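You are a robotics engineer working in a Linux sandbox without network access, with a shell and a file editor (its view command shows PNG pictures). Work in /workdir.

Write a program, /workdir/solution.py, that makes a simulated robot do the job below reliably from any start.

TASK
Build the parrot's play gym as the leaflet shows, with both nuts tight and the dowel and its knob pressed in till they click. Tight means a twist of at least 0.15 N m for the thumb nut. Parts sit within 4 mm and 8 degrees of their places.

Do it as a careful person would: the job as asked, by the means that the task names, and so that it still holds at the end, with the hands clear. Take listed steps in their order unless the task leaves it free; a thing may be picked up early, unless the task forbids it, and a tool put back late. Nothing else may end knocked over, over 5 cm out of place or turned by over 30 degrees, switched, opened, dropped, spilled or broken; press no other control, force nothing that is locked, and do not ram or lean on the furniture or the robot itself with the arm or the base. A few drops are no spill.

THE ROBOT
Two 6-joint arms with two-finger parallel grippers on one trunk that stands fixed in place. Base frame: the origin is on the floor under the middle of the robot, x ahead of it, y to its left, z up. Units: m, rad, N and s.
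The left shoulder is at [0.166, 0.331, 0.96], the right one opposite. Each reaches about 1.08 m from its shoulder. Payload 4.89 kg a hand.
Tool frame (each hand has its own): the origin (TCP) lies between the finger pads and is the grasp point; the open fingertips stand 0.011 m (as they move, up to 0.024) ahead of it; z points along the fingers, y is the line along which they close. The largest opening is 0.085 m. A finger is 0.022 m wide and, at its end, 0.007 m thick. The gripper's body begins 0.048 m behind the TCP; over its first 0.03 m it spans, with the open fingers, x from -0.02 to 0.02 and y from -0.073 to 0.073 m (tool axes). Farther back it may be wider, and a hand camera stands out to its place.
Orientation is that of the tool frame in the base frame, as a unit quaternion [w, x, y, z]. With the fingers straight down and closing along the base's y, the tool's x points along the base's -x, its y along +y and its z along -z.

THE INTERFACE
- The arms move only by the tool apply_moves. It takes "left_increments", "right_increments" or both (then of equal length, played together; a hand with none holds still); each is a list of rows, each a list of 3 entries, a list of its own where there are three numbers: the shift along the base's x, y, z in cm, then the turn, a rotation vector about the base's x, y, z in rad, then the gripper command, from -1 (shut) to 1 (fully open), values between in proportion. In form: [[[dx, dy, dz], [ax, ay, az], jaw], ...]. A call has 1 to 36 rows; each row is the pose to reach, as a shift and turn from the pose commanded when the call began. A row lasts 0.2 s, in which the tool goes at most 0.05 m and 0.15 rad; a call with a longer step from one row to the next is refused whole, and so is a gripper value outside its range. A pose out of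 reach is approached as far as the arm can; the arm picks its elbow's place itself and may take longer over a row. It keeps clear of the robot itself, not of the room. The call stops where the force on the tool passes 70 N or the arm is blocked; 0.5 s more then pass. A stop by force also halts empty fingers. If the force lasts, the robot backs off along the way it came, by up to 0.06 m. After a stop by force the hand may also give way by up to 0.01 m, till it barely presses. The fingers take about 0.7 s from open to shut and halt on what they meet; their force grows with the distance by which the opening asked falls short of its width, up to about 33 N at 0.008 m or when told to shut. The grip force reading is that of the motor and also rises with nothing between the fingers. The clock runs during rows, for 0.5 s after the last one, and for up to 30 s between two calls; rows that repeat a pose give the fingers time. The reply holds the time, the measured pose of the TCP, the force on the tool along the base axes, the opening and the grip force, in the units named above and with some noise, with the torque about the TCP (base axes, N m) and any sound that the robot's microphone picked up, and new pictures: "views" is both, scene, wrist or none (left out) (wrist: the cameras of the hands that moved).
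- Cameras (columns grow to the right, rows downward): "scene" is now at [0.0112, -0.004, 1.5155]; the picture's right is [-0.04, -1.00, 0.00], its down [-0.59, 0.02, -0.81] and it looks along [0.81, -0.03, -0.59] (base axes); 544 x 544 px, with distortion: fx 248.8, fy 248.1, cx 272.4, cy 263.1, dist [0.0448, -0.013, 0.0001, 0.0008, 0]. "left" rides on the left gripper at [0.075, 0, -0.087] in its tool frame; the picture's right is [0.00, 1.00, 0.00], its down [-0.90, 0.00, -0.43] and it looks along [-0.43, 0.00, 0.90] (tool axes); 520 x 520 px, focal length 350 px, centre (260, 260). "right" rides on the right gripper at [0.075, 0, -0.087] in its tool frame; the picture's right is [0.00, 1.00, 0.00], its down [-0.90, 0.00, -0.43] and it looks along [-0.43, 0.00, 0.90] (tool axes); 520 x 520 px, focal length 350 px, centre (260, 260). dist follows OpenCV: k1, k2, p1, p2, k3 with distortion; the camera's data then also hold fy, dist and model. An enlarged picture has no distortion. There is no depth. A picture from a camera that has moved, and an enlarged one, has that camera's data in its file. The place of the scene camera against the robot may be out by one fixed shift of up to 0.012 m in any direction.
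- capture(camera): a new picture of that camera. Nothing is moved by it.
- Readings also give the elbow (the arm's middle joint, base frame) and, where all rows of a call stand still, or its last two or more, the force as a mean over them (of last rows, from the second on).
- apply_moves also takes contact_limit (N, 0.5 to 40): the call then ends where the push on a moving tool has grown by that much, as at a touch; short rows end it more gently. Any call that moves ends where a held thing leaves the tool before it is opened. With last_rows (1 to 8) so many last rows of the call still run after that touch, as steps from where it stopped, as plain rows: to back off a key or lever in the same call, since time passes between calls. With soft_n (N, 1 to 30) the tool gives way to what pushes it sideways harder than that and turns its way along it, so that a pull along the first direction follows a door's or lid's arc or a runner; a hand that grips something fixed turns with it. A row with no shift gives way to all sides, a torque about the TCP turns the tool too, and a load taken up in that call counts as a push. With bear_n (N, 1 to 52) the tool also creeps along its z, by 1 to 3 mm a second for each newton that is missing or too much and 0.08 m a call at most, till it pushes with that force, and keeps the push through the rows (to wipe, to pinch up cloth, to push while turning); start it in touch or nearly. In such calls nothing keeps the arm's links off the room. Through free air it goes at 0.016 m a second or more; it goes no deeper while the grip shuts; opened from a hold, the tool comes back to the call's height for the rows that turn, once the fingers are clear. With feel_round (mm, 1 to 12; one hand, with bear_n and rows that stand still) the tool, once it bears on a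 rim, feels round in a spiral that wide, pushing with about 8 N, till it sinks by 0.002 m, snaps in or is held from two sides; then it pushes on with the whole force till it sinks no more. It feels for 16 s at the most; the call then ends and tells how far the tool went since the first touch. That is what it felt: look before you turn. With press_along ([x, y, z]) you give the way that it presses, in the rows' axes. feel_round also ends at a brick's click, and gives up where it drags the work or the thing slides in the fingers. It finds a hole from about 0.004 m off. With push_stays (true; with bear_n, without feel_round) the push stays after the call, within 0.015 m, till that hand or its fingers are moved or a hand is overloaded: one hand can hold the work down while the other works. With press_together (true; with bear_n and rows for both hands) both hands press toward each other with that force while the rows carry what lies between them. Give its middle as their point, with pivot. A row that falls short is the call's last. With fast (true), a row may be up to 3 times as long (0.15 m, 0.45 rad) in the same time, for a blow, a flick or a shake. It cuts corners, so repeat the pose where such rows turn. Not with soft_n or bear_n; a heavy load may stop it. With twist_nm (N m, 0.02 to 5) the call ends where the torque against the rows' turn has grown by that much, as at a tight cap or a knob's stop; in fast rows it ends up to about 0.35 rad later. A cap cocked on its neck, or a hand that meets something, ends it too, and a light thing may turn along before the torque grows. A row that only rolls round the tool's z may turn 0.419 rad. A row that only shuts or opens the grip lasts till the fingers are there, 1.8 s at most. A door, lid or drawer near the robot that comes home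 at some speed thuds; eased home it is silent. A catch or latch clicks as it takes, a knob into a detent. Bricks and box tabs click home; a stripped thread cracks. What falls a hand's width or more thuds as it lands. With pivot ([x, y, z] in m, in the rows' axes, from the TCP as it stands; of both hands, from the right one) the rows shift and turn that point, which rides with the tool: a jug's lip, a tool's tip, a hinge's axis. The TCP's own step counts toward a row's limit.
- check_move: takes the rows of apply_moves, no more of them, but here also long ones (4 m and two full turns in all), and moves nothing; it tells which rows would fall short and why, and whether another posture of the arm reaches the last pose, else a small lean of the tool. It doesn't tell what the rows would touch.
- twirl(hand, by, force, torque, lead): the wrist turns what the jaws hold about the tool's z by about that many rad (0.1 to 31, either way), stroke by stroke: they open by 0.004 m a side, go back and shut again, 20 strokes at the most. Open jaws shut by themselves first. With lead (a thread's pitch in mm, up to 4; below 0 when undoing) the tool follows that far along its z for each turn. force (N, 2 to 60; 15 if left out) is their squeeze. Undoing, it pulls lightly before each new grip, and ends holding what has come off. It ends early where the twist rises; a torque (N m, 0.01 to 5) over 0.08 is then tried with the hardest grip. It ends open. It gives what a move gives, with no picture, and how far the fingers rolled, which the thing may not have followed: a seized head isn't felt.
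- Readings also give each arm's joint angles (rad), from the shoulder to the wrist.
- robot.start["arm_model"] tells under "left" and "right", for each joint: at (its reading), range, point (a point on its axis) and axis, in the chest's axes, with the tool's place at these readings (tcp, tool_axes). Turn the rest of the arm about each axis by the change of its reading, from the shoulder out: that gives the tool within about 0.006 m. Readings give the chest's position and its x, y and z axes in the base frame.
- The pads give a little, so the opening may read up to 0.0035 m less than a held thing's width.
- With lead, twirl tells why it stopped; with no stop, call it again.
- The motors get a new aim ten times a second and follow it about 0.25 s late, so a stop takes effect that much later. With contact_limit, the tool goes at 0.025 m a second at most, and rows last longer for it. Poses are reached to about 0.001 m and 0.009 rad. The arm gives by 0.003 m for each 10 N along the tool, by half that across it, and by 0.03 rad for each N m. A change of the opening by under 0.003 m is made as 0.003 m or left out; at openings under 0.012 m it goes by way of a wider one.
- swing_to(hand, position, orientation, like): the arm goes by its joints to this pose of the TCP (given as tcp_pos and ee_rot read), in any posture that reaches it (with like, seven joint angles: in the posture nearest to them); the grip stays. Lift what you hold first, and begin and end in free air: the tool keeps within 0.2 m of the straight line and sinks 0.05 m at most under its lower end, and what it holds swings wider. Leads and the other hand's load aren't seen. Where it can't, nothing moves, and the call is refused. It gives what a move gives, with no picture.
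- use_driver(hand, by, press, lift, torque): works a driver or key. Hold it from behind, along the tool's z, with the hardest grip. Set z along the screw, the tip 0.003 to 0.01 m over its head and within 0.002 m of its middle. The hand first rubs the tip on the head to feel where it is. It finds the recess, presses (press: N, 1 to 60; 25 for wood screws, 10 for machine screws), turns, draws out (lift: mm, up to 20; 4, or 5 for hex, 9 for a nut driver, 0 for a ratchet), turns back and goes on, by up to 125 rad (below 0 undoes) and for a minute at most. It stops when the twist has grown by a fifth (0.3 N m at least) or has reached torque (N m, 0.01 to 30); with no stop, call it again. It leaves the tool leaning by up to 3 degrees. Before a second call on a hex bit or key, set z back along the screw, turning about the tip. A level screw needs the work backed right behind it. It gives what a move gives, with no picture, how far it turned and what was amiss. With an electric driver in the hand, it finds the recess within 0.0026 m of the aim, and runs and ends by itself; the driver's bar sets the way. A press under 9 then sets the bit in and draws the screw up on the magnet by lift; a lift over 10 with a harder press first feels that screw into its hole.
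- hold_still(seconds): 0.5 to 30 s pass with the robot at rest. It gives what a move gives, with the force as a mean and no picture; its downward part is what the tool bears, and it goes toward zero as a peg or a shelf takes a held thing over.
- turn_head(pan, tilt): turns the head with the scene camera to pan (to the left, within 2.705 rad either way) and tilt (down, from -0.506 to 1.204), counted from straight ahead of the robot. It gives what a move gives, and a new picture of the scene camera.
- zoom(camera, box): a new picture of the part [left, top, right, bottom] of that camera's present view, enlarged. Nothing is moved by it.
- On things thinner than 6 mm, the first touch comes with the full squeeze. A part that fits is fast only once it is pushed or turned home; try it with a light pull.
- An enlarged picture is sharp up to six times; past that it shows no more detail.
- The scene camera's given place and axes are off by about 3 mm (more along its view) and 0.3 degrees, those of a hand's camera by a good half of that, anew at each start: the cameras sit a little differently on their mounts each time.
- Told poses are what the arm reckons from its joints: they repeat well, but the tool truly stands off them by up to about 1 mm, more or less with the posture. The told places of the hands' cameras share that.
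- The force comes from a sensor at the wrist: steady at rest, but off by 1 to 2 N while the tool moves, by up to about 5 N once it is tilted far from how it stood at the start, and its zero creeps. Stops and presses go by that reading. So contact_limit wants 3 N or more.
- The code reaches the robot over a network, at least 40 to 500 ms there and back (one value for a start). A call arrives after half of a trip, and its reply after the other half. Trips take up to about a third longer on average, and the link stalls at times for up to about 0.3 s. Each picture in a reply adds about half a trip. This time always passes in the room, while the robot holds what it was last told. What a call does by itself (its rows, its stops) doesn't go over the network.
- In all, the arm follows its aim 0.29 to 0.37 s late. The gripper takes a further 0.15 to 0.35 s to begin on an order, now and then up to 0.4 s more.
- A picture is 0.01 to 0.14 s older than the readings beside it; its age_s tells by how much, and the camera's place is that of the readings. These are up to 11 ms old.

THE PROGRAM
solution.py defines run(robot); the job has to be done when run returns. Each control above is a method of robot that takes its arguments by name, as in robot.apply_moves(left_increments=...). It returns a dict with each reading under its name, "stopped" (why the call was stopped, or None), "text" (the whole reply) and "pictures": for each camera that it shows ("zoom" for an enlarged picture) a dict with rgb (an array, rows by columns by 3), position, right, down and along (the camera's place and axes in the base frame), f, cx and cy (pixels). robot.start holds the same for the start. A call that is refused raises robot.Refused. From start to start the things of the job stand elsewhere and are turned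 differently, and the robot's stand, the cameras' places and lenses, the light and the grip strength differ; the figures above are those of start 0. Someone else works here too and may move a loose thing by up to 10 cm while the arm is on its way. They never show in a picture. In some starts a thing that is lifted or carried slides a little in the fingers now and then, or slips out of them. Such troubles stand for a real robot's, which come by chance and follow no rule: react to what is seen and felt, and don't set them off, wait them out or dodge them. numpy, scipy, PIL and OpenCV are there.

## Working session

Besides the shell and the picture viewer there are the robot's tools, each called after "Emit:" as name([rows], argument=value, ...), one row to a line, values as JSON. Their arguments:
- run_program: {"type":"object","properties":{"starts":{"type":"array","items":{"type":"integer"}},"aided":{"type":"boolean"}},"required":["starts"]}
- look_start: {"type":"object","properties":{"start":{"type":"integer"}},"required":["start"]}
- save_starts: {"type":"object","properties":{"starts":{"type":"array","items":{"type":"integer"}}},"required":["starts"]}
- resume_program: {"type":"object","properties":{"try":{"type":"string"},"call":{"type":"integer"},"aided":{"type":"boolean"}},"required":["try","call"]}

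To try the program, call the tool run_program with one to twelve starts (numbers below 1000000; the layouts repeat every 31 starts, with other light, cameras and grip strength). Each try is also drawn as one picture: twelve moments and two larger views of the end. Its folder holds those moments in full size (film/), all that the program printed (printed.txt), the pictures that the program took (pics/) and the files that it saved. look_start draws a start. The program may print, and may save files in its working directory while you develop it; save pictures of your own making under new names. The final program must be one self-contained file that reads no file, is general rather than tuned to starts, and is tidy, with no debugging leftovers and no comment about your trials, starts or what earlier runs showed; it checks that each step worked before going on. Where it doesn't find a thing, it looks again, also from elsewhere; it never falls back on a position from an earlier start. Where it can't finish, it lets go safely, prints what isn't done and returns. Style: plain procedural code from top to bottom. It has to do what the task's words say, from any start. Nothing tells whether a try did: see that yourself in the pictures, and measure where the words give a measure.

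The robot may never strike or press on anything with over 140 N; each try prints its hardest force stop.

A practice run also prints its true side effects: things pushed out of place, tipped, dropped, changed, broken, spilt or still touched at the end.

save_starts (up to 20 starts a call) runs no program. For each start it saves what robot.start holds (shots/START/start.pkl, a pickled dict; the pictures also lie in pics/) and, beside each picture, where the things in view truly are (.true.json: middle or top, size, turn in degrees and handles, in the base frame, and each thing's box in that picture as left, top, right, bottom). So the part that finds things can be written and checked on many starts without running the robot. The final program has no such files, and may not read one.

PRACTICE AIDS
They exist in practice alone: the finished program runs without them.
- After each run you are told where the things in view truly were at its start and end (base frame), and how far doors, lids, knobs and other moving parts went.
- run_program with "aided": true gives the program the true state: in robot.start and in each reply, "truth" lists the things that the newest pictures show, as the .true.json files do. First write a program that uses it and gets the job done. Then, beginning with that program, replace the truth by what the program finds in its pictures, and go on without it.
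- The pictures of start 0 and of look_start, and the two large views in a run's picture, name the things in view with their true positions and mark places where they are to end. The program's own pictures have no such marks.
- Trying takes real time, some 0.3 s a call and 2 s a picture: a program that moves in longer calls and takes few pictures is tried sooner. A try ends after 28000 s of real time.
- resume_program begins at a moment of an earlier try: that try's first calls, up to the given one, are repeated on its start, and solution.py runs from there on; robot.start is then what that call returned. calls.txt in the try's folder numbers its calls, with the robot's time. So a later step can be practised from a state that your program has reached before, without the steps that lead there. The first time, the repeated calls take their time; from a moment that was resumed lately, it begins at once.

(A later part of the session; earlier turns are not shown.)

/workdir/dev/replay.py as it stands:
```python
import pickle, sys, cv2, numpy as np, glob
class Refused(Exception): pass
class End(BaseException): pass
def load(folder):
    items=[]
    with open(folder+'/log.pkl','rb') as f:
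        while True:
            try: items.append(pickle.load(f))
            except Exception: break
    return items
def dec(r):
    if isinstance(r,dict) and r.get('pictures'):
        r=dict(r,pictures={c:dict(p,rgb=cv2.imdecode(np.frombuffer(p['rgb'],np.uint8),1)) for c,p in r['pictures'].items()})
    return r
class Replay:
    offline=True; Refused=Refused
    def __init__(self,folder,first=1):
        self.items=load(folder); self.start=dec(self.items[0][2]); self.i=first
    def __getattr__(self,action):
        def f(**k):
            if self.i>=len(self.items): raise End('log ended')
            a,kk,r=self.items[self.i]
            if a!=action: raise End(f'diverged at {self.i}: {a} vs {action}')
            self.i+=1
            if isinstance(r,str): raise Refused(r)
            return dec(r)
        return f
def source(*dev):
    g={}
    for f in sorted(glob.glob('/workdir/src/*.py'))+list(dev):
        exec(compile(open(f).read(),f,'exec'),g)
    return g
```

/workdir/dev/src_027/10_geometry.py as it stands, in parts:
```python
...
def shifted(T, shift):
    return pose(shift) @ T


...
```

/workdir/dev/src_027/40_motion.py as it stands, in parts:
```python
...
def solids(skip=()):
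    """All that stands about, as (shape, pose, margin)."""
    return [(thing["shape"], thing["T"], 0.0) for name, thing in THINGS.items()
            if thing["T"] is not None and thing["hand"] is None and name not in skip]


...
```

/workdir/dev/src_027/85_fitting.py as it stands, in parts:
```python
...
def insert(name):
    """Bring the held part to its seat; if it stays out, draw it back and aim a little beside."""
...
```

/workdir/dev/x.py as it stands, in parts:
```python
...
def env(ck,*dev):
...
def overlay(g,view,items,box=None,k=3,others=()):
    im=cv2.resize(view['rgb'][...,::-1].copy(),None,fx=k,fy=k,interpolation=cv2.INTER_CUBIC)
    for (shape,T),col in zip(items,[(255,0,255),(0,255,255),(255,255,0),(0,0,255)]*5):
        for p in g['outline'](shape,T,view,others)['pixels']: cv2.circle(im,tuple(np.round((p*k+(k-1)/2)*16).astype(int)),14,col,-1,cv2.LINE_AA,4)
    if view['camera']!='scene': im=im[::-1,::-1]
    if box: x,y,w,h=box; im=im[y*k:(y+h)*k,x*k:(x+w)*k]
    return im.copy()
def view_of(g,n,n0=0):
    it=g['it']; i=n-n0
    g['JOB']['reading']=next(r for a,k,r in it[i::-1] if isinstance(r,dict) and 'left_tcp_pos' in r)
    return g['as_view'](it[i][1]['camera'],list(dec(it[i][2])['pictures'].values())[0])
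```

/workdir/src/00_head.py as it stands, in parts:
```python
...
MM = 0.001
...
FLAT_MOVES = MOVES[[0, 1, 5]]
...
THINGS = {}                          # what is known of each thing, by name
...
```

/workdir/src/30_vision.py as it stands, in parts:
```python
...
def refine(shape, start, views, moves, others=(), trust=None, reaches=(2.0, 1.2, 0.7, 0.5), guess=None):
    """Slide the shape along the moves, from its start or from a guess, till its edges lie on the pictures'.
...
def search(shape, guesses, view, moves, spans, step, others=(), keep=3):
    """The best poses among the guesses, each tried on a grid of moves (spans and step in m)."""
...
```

View /workdir/dev/a.png

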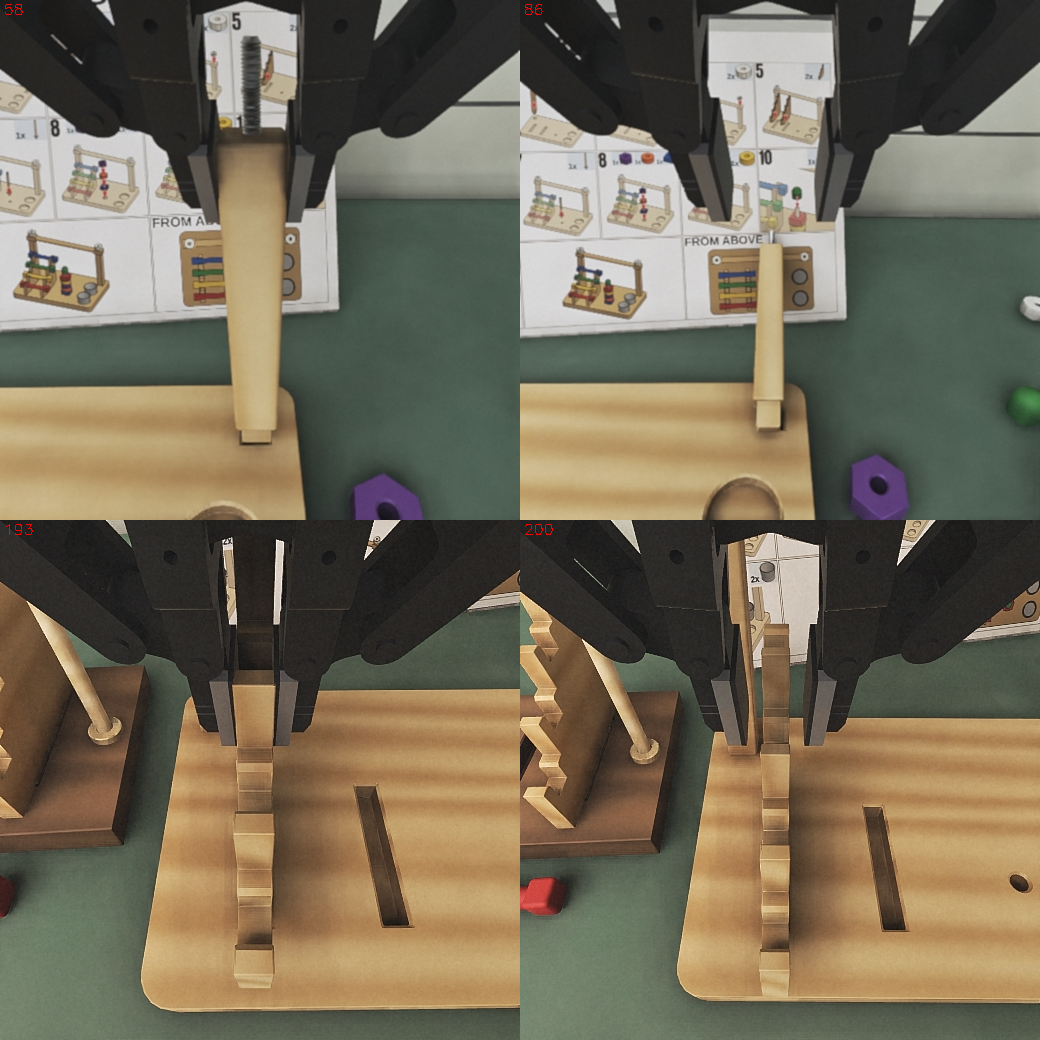

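```bash
cd /workdir; ls runs/028_start62/ck runs/028_start65/ck | tr '\n' ' '; cat > dev/s7.py <<'EOF'
import sys; sys.path.insert(0,'dev')
from x import *
ims=[]
for s,ck,ns in ((62,48,(44,56,58)),(65,118,(114,191,193))):
    g=env('runs/028_start%d/ck/%d.pkl'%(s,ck)); globals().update({k:g[k] for k in 'refine search FLAT_MOVES MM farthest solids THINGS apply outline edge_terms edge_rates'.split()})
    for n in ns:
        v=view_of(g,n); base=THINGS['base']; others=solids(['base']); shape,start,trust=base['shape'],base['T'],(0.4*MM,0.4*MM,0.002)
        guesses=[start]+search(shape,[start],v,FLAT_MOVES,(0.009,0.009,0.004),1.5*MM,others)
        print(s,n)
        for gu in guesses:
            T,sh,c=refine(shape,start,[v],FLAT_MOVES,others,trust,(4,2.5,1.5,0.8,0.5),gu); print('   ',g['_d'](start,gu),'->',g['_d'](start,T),'%.2f'%sh,c)
        ims.append(overlay(g,v,[(shape,start)],k=2,others=others)[440:])
cv2.imwrite('dev/a.png',np.vstack([np.hstack([ims[0],ims[2]]),np.hstack([ims[3],ims[5]])]))
EOF
OMP_NUM_THREADS=1 python dev/s7.py
```

```text
runs/028_start62/ck: 128.pkl 146.pkl 170.pkl 178.pkl 219.pkl 227.pkl 267.pkl 275.pkl 283.pkl 291.pkl 299.pkl 307.pkl 315.pkl 319.pkl 342.pkl 48.pkl 89.pkl  runs/028_start65/ck: 121.pkl 129.pkl 200.pkl 204.pkl 212.pkl 249.pkl 253.pkl 256.pkl 259.pkl 262.pkl 265.pkl 273.pkl 300.pkl 325.pkl 36.pkl 54.pkl 74.pkl 62 44
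    d(0.0 0.0 0.0 | 0.0 0.0 0.0) -> d(0.0 0.1 0.0 | 0.0 0.0 0.0) 0.38 336
    d(4.5 1.5 0.0 | 0.0 0.0 0.9) -> d(0.0 0.1 0.0 | 0.0 0.0 0.0) 0.37 336
    d(3.0 0.0 0.0 | 0.0 0.0 -0.5) -> d(0.0 0.1 0.0 | 0.0 0.0 0.0) 0.38 336
    d(0.0 0.0 0.0 | 0.0 0.0 -1.4) -> d(0.0 0.1 -0.0 | 0.0 0.0 0.0) 0.38 336
62 56
    d(0.0 0.0 0.0 | 0.0 0.0 0.0) -> d(-0.0 0.5 0.0 | 0.0 0.0 0.0) 0.22 136
    d(3.0 0.0 0.0 | 0.0 0.0 0.5) -> d(-0.0 0.5 0.0 | 0.0 0.0 0.1) 0.22 136
    d(4.5 1.5 0.0 | 0.0 0.0 -0.9) -> d(-0.0 0.5 0.0 | 0.0 0.0 0.1) 0.22 136
    d(1.5 -3.0 0.0 | 0.0 0.0 1.4) -> d(-0.0 0.5 -0.0 | 0.0 0.0 0.0) 0.22 136
62 58
    d(0.0 0.0 0.0 | 0.0 0.0 0.0) -> d(0.0 0.5 0.0 | 0.0 0.0 0.1) 0.22 136
    d(3.0 0.0 0.0 | 0.0 0.0 0.5) -> d(0.0 0.5 0.0 | 0.0 0.0 0.1) 0.23 136
    d(4.5 1.5 0.0 | 0.0 0.0 -0.9) -> d(0.0 0.5 0.0 | 0.0 0.0 0.1) 0.22 136
    d(3.0 -3.0 0.0 | 0.0 0.0 1.4) -> d(0.0 0.5 0.0 | 0.0 0.0 0.1) 0.23 136Traceback (most recent call last):
  File "/workdir/dev/s7.py", line 5, in <module>
    g=env('runs/028_start%d/ck/%d.pkl'%(s,ck)); globals().update({k:g[k] for k in 'refine search FLAT_MOVES MM farthest solids THINGS apply outline edge_terms edge_rates'.split()})
  File "/workdir/dev/x.py", line 6, in env
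    things,job,n=pickle.load(open(ck,'rb'))
                             ~~~~^^^^^^^^^
FileNotFoundError: [Errno 2] No such file or directory: 'runs/028_start65/ck/118.pkl'
```

```bash
cd /workdir; sed -i 's/(65,118,/(65,121,/' dev/s7.py; OMP_NUM_THREADS=1 python dev/s7.py | tail -15
```

```text
65 114
    d(0.0 0.0 0.0 | 0.0 0.0 0.0) -> d(0.1 -0.1 0.0 | 0.0 0.0 0.0) 0.40 319
    d(4.5 0.0 0.0 | 0.0 0.0 0.9) -> d(0.1 -0.1 0.0 | 0.0 0.0 0.0) 0.40 319
    d(3.0 0.0 0.0 | 0.0 0.0 -0.5) -> d(0.1 -0.1 0.0 | 0.0 0.0 0.0) 0.40 319
    d(0.0 -1.5 0.0 | 0.0 0.0 -1.4) -> d(0.1 -0.1 0.0 | 0.0 0.0 0.0) 0.40 319
65 191
    d(0.0 0.0 0.0 | 0.0 0.0 0.0) -> d(0.1 0.1 0.0 | 0.0 0.0 0.1) 0.29 379
    d(3.0 0.0 0.0 | 0.0 0.0 0.5) -> d(0.1 0.1 0.0 | 0.0 0.0 0.1) 0.29 379
    d(6.0 0.0 0.0 | 0.0 0.0 1.4) -> d(0.1 0.1 0.0 | 0.0 0.0 0.1) 0.29 379
    d(3.0 0.0 0.0 | 0.0 0.0 -0.9) -> d(0.1 0.1 0.0 | 0.0 0.0 0.1) 0.29 379
65 193
    d(0.0 0.0 0.0 | 0.0 0.0 0.0) -> d(0.1 0.0 0.0 | 0.0 0.0 0.1) 0.35 353
    d(4.5 0.0 0.0 | 0.0 0.0 0.9) -> d(0.0 0.0 0.0 | 0.0 0.0 0.1) 0.35 353
    d(3.0 0.0 0.0 | 0.0 0.0 -0.5) -> d(0.0 0.0 0.0 | 0.0 0.0 0.1) 0.35 353
    d(3.0 -3.0 0.0 | 0.0 0.0 -1.4) -> d(0.0 0.0 -0.0 | 0.0 0.0 0.1) 0.35 353
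```

View /workdir/dev/a.png

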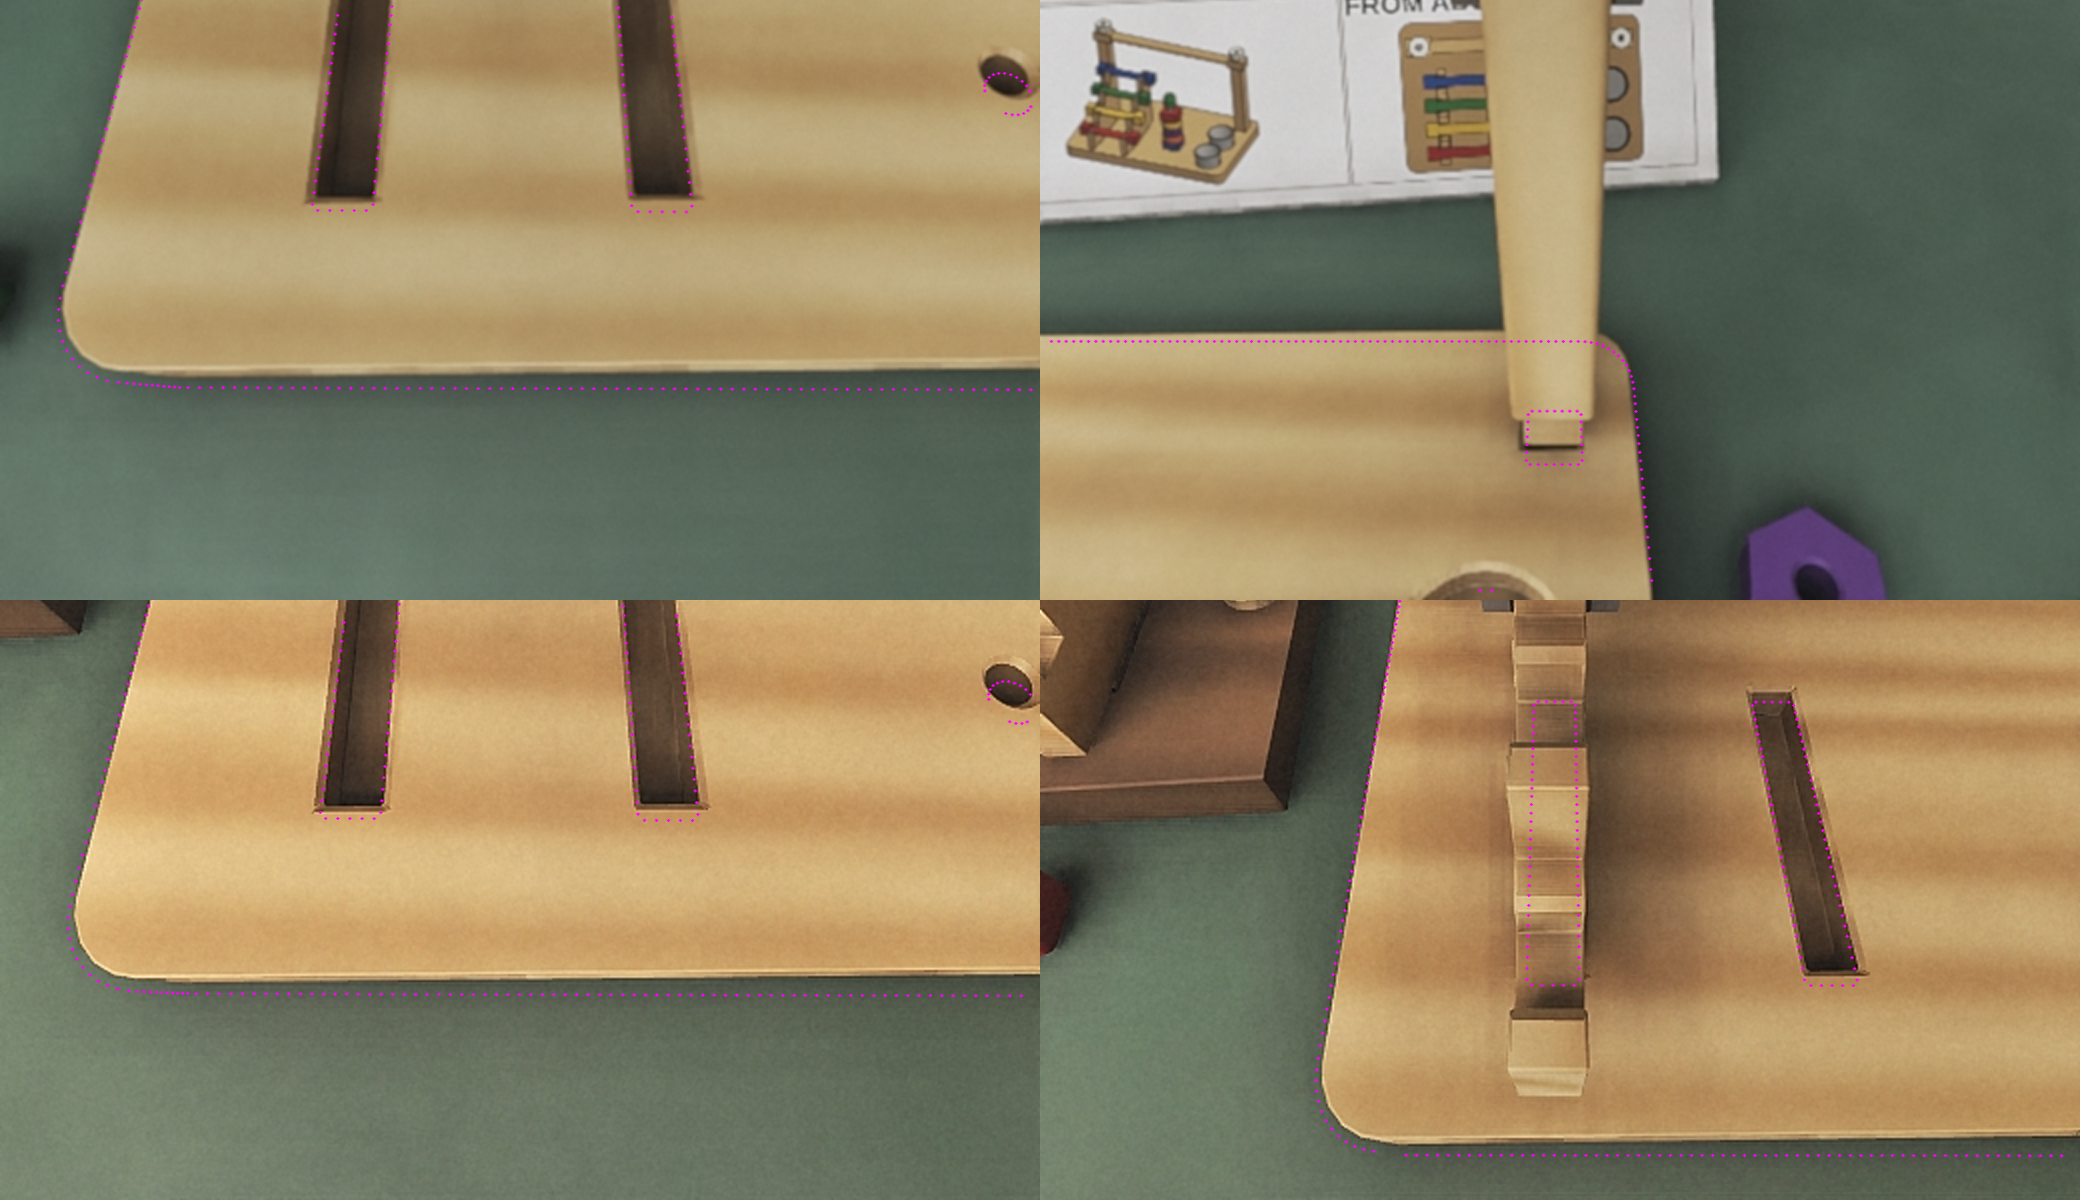

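```bash
cd /workdir; cat > dev/s8.py <<'EOF'
import sys; sys.path.insert(0,'dev')
from x import *
g=env('runs/028_start62/ck/48.pkl'); globals().update({k:g[k] for k in 'refine search FLAT_MOVES MM farthest solids THINGS apply outline edge_terms edge_rates shifted'.split()})
v=view_of(g,44); base=THINGS['base']; others=solids(['base']); shape,start,trust=base['shape'],base['T'],(0.4*MM,0.4*MM,0.002)
rs=g['robust_step']
def dbg(rates,offsets,sure,slack,trust,amounts):
    r=rs(rates,offsets,sure,slack,trust,amounts); x=np.abs(rates[:,0])>0.5
    print('amounts',(amounts*1000).round(2),'n',x.sum(),'sure',sure[x].sum().round(1),'off',np.percentile((offsets/rates[:,0])[x&(sure>0)]*1000,[10,50,90]).round(2),'slack',(np.median(slack)*1000).round(2),'step',(r[0]*1000).round(2)); return r
g['robust_step']=dbg
for d in (0,3,3.5):
    refine(shape,start,[v],FLAT_MOVES,others,trust,(4,2.5,1.5,0.8,0.5),shifted(start,[d*MM,0,0])); print()
EOF
OMP_NUM_THREADS=1 python dev/s8.py; git -C /workdir status 2>/dev/null | head -1; diff <(grep -A22 "^def refine" dev/src_024/30_vision.py) <(grep -A22 "^def refine" src/30_vision.py); diff <(grep -A12 "^def robust_step" dev/src_024/30_vision.py) <(grep -A12 "^def robust_step" src/30_vision.py)
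```

```text
amounts [0. 0. 0.] n 175 sure 145.8 off [1.41 2.93 3.75] slack 1.4 step [3.15 0.35 4.36]
amounts [3.15 0.35 4.36] n 175 sure 164.5 off [-0.33  0.31  0.96] slack 0.88 step [ 0.09 -0.02  0.36]
amounts [3.24 0.33 4.73] n 176 sure 165.2 off [-0.36  0.25  0.84] slack 0.52 step [-1.06 -0.31 -6.82]
amounts [ 2.18  0.02 -2.09] n 176 sure 120.4 off [-0.52  0.35  1.21] slack 0.31 step [-1.21 -0.03  0.04]
amounts [ 0.97 -0.01 -2.05] n 176 sure 55.9 off [-0.47  0.76  1.84] slack 0.31 step [-0.93  0.08  2.69]

amounts [3. 0. 0.] n 177 sure 165.9 off [-0.74  0.23  1.25] slack 1.4 step [0.55 0.44 7.07]
amounts [3.55 0.44 7.07] n 176 sure 165.5 off [-0.44  0.14  0.48] slack 0.88 step [-0.25 -0.08 -1.72]
amounts [3.3  0.36 5.36] n 175 sure 164.5 off [-0.37  0.25  0.79] slack 0.52 step [-1.12 -0.33 -7.37]
amounts [ 2.18  0.03 -2.01] n 176 sure 119.5 off [-0.51  0.32  1.21] slack 0.31 step [-1.16 -0.04 -0.2 ]
amounts [ 1.02 -0.01 -2.21] n 176 sure 63.3 off [-0.46  0.72  1.76] slack 0.31 step [-0.97  0.09  2.84]

amounts [3.5 0.  0. ] n 178 sure 166.6 off [-1.32 -0.29  0.73] slack 1.4 step [0.06 0.44 7.13]
amounts [3.56 0.44 7.13] n 176 sure 165.5 off [-0.44  0.14  0.47] slack 0.88 step [-0.26 -0.08 -1.77]
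amounts [3.3  0.36 5.36] n 175 sure 164.5 off [-0.36  0.25  0.79] slack 0.52 step [-1.12 -0.33 -7.37]
amounts [ 2.18  0.03 -2.01] n 176 sure 119.5 off [-0.51  0.32  1.21] slack 0.31 step [-1.16 -0.04 -0.2 ]
amounts [ 1.02 -0.01 -2.21] n 176 sure 63.0 off [-0.45  0.73  1.77] slack 0.31 step [-0.97  0.09  2.84]

1,2c1,2
< def refine(shape, T, views, moves, others=(), trust=None, reaches=(2.0, 1.2, 0.7, 0.5)):
<     """Slide the shape along the moves till its edges lie on the pictures'.
---
> def refine(shape, start, views, moves, others=(), trust=None, reaches=(2.0, 1.2, 0.7, 0.5), guess=None):
>     """Slide the shape along the moves, from its start or from a guess, till its edges lie on the pictures'.
4c4
<     trust gives, for each move, how far (m or rad) the first pose is expected to be out.
---
>     trust gives, for each move, how far (m or rad) the start is expected to be out.
6c6,7
<     about, amounts, start = apply(T, shape["middle"]), np.zeros(len(moves)), T
---
>     T, about = start if guess is None else guess, apply(start, shape["middle"])
>     amounts = np.linalg.lstsq(moves.T, np.r_[apply(T, shape["middle"]) - about, turn_between(start, T)], rcond=None)[0]
20c21
<     """How strongly each pixel looks like an edge, for eight directions."""
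---
>     """How strongly (0 to 255) each pixel looks like an edge, for eight directions."""
23d23
<         image, fine = blurred(view, 0.5 * key[1])
11,12c11,12
< def refine(shape, T, views, moves, others=(), trust=None, reaches=(2.0, 1.2, 0.7, 0.5)):
<     """Slide the shape along the moves till its edges lie on the pictures'.
---
> def refine(shape, start, views, moves, others=(), trust=None, reaches=(2.0, 1.2, 0.7, 0.5), guess=None):
>     """Slide the shape along the moves, from its start or from a guess, till its edges lie on the pictures'.
```

```bash
cd /workdir && ls && wc -l src/*.py && cat dev/cfg.json && cat src/30_vision.py
```

```text
dev
pics
runs
shots
solution.py
src
start0
    45 src/00_head.py
   174 src/10_geometry.py
    94 src/20_parts.py
    73 src/25_kit.py
   221 src/30_vision.py
   297 src/40_motion.py
   233 src/50_finding.py
   194 src/60_survey.py
   312 src/70_planning.py
   307 src/75_looking.py
   191 src/80_handling.py
   214 src/85_fitting.py
   154 src/90_job.py
  2509 total
{"drop":{"side":1,"dowel":0.5},"skip":["left nut","right nut","red rung","yellow rung","green rung","blue rung"],"until":"blue block","seed":2}
# ---------------------------------------------------------------- fitting shapes to pictures

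def project(view, points):
    """Pixels and depths of points."""
    p = (np.asarray(points, float) - view["T"][:3, 3]) @ view["T"][:3, :3]
    depth = np.maximum(p[..., 2], 1e-3)
    return p[..., :2] / depth[..., None] * view["f"] + view["centre"], depth


def on_level(view, pixels, z):
    """Where the rays through these pixels meet the level z."""
    xy = (np.asarray(pixels, float) - view["centre"]) / view["f"]
    rays = np.concatenate([xy, np.ones_like(xy[..., :1])], -1) @ view["T"][:3, :3].T
    return view["T"][:3, 3] + rays * ((z - view["T"][2, 3]) / np.minimum(rays[..., 2], -1e-3))[..., None]


def in_sight(view, points, others, margin=4):
    """Which points lie in the picture with none of the other solids before them."""
    pixels, _ = project(view, points)
    height, width = view["rgb"].shape[:2]
    seen = ((pixels > margin) & (pixels < [width - margin, height - margin])).all(1)
    eye = view["T"][:3, 3]
    for shape, T, grow in list(others) + view["before"]:
        middle = apply(T, shape["middle"])
        ray = points - eye
        share = np.clip(ray @ (middle - eye) / (ray * ray).sum(1), 0, 1)
        near = seen & (np.linalg.norm(eye + share[:, None] * ray - middle, axis=1) < shape["size"] + grow)
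        if near.any():
            back = inverse(T)
            seen[near] = ~hidden(shape, apply(back, points[near]), apply(back, eye), grow=grow)
    return seen


def outline(shape, T, view, others=()):
    """The shape's edges as the view should show them: points, pixels, normals, and which are its rim."""
    eye = apply(inverse(T), view["T"][:3, 3])
    to_eye = unit(eye - shape["points"])
    front_a, front_b = [(shape[face] * to_eye).sum(1) for face in ("face_a", "face_b")]
    rim = (front_a > 0) != (front_b > 0)
    keep = rim | (~shape["smooth"] & (np.minimum(front_a, front_b) > 0.12) & (shape["radius"] == 0))
    across = unit(np.cross(shape["tangent"], to_eye))
    across *= np.where((across * (shape["face_a"] + shape["face_b"])).sum(1) < 0, -1, 1)[:, None]
    keep &= np.abs((shape["tangent"] * to_eye).sum(1)) < 0.97
    points = (shape["points"] + shape["radius"][:, None] * across)[keep]
    clear = ~hidden(shape, points, eye, shape["owner"][keep], -0.1 * MM)
    points = apply(T, points)
    clear &= in_sight(view, points, others)
    points = points[clear]
    pixels, depth = project(view, points)
    tangents = unit(project(view, points + 1e-4 * shape["tangent"][keep][clear] @ T[:3, :3].T)[0] - pixels)
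    normals = tangents[:, ::-1] * [1, -1]
    return dict(points=points, pixels=pixels, normals=normals, scale=view["f"] / depth,
                directions=np.round(np.arctan2(*normals.T[::-1]) * 8 / np.pi).astype(int) % 8,
                rim=(rim & (shape["owner"] >= 0))[keep][clear])


def contrast(change, colour):
    """A change of colour as it counts for an edge: shade counts less than hue."""
    level = np.linalg.norm(colour, axis=-1, keepdims=True) + 1e-3
    shade = (change * colour).sum(-1, keepdims=True) * colour / level ** 2
    return (0.5 * shade + 1.6 * (change - shade)) / (level + 40)


def blurred(view, sigma):
    key = ("blur", max(0.7, round(sigma * 2) / 2))
    if key not in view:
        view[key] = cv2.GaussianBlur(view["rgb"].astype(np.float32), (0, 0), key[1])
    return view[key], key[1]


def edge_offsets(view, edges, reach):
    """For each edge sample: how far along its normal (m) the picture's edge lies, and how sure that is."""
    if not len(edges["points"]):
        return np.zeros(0), np.zeros(0)
    scale = np.median(edges["scale"])
    image, sigma = blurred(view, min(0.2 * reach * scale, 2.5))
    half = max(reach * scale, 2.0)
    steps = np.arange(-int(half * 2) - 3, int(half * 2) + 4) * 0.5
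    line = edges["pixels"][:, None] + steps[None, :, None] * edges["normals"][:, None]
    side = (edges["normals"][:, ::-1] * [1, -1])[:, None] * max(1.0, 0.6 * MM * scale)
    profile = sum(cv2.remap(image, (line + k * side).astype(np.float32), None, cv2.INTER_LINEAR,
                            borderMode=cv2.BORDER_REPLICATE) for k in (-1, 0, 1)) / 3
    colour = profile.mean(1, keepdims=True)
    strength = np.linalg.norm(contrast(profile[:, 4:] - profile[:, :-4], colour), axis=2) * np.hypot(sigma, 1.3)
    left, mid, right = strength[:, :-2], strength[:, 1:-1], strength[:, 2:]
    steps = steps[3:-3]
    worth = np.where((mid >= left) & (mid > right), mid, 0) * np.exp(-0.5 * (steps / half) ** 2)
    rows, best = np.arange(len(worth)), worth.argmax(1)
    a, b, c = left[rows, best], mid[rows, best], right[rows, best]
    offset = steps[best] + 0.25 * (a - c) / np.minimum(a - 2 * b + c, -1e-9)
    sure = np.clip((worth[rows, best] - 0.015) / 0.05, 0, 1)
    return np.where(sure > 0, offset, 0) / edges["scale"], sure


def pixel_rates(view, points, moves, about):
    """How the points' pixels run with each move (a shift and a turn about a point)."""
    start = project(view, points)[0]
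    return np.stack([project(view, points + 1e-5 * (move[:3] + np.cross(move[3:], points - about)))[0] - start
                     for move in moves], -1) / 1e-5


def moved(T, moves, amounts, about):
    total = amounts @ moves
    return shifted(turned(T, total[3:], about), total[:3])


def edge_rates(view, edges, moves, about):
    """How far each edge sample runs along its normal with each move."""
    return np.einsum("ni,nik->nk", edges["normals"] / edges["scale"][:, None],
                     pixel_rates(view, edges["points"], moves, about))


def edge_terms(view, edges, reach):
    """The offsets of the picture's edges within a reach (mm), their weights and their slack."""
    offsets, sure = edge_offsets(view, edges, reach * MM)
    return offsets, sure * np.where(edges["rim"], 1, 0.7), np.maximum(0.35 * reach * MM, 0.7 / edges["scale"])


def robust_step(rates, offsets, sure, slack, trust, amounts):
    """The step that best explains the offsets, strays counting little; and which of them it explains."""
    step = np.zeros(len(trust))
    for _ in range(6):
        weight = sure / (1 + ((offsets - rates @ step) / slack) ** 2) ** 2 / (0.8 * MM) ** 2
        step = np.linalg.solve(rates.T @ (weight[:, None] * rates) + np.diag(trust ** -2.0),
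                               rates.T @ (weight * offsets) - amounts / trust ** 2)
    return step, (sure > 0.2) & (np.abs(offsets - rates @ step) < np.maximum(0.5 * MM, 1.5 * slack))


def refine(shape, start, views, moves, others=(), trust=None, reaches=(2.0, 1.2, 0.7, 0.5), guess=None):
    """Slide the shape along the moves, from its start or from a guess, till its edges lie on the pictures'.

    trust gives, for each move, how far (m or rad) the start is expected to be out.
    Returns the pose, the share of its edges that were found, and how many were looked for."""
    T, about = start if guess is None else guess, apply(start, shape["middle"])
    amounts = np.linalg.lstsq(moves.T, np.r_[apply(T, shape["middle"]) - about, turn_between(start, T)], rcond=None)[0]
    trust = np.full(len(moves), 0.2) if trust is None else np.asarray(trust)
    for reach in reaches:
        outlines = [(view, outline(shape, T, view, others)) for view in views]
        if sum(len(edges["points"]) for _, edges in outlines) < 8:
            return T, 0.0, 0
        terms = [(edge_rates(view, edges, moves, about), *edge_terms(view, edges, reach)) for view, edges in outlines]
        step, hits = robust_step(*map(np.concatenate, zip(*terms)), trust, amounts)
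        amounts += step
        T = moved(start, moves, amounts, about)
    return T, hits.mean(), len(hits)


def edge_maps(view, sigma):
    """How strongly (0 to 255) each pixel looks like an edge, for eight directions."""
    key = ("edges", max(1.0, round(sigma * 2) / 2))
    if key not in view:
        image, fine = blurred(view, 0.5 * key[1])
        gx, gy = [contrast(cv2.Sobel(image, -1, k, 1 - k) / 4, image) * np.hypot(fine, 1.3) for k in (1, 0)]
        xx, xy, yy = (gx * gx).sum(2), (gx * gy).sum(2), (gy * gy).sum(2)
        angles = np.arange(8) * np.pi / 8
        power = [np.sqrt(np.abs(np.cos(a) ** 2 * xx + np.sin(2 * a) * xy + np.sin(a) ** 2 * yy)) for a in angles]
        clear = [np.clip((power[k] - 1.5 * power[k - 4]) / 0.09, 0, 1).astype(np.float32) for k in range(8)]
        view[key] = np.array([255 * cv2.GaussianBlur(one, (0, 0), 0.6 * key[1]) + 0.49 for one in clear]).astype(np.uint8)
    return view[key]


def grid_of(shape, moves, spans, step):
    """All blends of the moves within their spans, a step apart (m); and how far a unit of each move shifts the shape."""
    levers = [1.0 if np.any(move[:3]) else shape["size"] for move in moves]
    axes = [np.arange(-np.ceil(span / step), np.ceil(span / step) + 1) * step / lever for span, lever in zip(spans, levers)]
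    return np.stack(np.meshgrid(*axes, indexing="ij"), -1).reshape(-1, len(moves)), levers


def tally(maps, view, edges, few, moves, grid, about):
    """For each blend of moves in the grid: the sum of the edge maps under a few of the edge samples."""
    rates, sums = pixel_rates(view, edges["points"][few], moves, about).astype(np.float32), []
    for batch in np.array_split(grid.astype(np.float32), 1 + len(grid) // 1000):
        spots = (edges["pixels"][few, :, None] + 0.5 + rates @ batch.T).astype(int).clip(0, maps.shape[1] - 1)
        sums.append(maps[edges["directions"][few, None], spots[:, 1], spots[:, 0]].sum(0))
    return np.concatenate(sums) / 255


def search(shape, guesses, view, moves, spans, step, others=(), keep=3):
    """The best poses among the guesses, each tried on a grid of moves (spans and step in m)."""
    (grid, levers), results = grid_of(shape, moves, spans, step), []
    for T in guesses:
        edges, about = outline(shape, T, view, others), apply(T, shape["middle"])
        if len(edges["points"]) < 8:
            continue
        few = np.linspace(0, len(edges["points"]) - 1, min(len(edges["points"]), 160)).astype(int)
        maps = edge_maps(view, step * view["f"] / project(view, about)[1])
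        score = tally(maps, view, edges, few, moves, grid, about) / (len(few) + 10)
        for _ in range(1 + (keep - 1) // len(guesses)):
            best = grid[score.argmax()]
            results.append((score.max(), moved(T, moves, best, about)))
            score[np.linalg.norm((grid - best) * levers, axis=1) < 2.5 * step] = 0
    return [T for _, T in sorted(results, key=lambda r: -r[0])[:keep]]


def widened(maps, by):
    return np.array([cv2.dilate(one, np.ones((2 * int(by) + 1,) * 2)) for one in maps])


def stray_edges(view, others, about, slack):
    """Edge maps of what none of the solids accounts for, spread by a slack (m) as it looks about a point."""
    scale = view["f"] / project(view, about)[1]
    maps = edge_maps(view, 0.7 * MM * scale)
    known = np.zeros_like(maps)
    for k, (shape, T, _) in enumerate(others):
        edges = outline(shape, T, view, others[:k] + others[k + 1:])
        known[(edges["directions"] + [[-1], [0], [1]]) % 8, *np.round(edges["pixels"]).astype(int).T[::-1]] = 1
    stray = widened(maps * (1 - widened(known, 1 + 1.6 * MM * scale)), slack * scale)
    return np.array([cv2.GaussianBlur(one, (0, 0), 0.6 * slack * scale) for one in stray])


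def evidence(shape, T, view, maps, others, moves=MOVES[:1], grid=np.zeros((1, 1))):
    """The pose on a grid of moves at which the most outline is borne out by the maps, and by how much (m)."""
    edges, about = outline(shape, T, view, others), apply(T, shape["middle"])
    cells = np.round(edges["pixels"] * project(view, about)[1] / view["f"] / (3 * MM))
    few = np.unique(cells @ [8, 8000] + edges["directions"], return_index=True)[1]
    if len(few) < 8:
        return T, -np.inf
    score = tally(maps, view, edges, few, moves, grid, about) - 0.3 * len(few)
    return moved(T, moves, grid[score.argmax()], about), 3 * MM * score.max()
```

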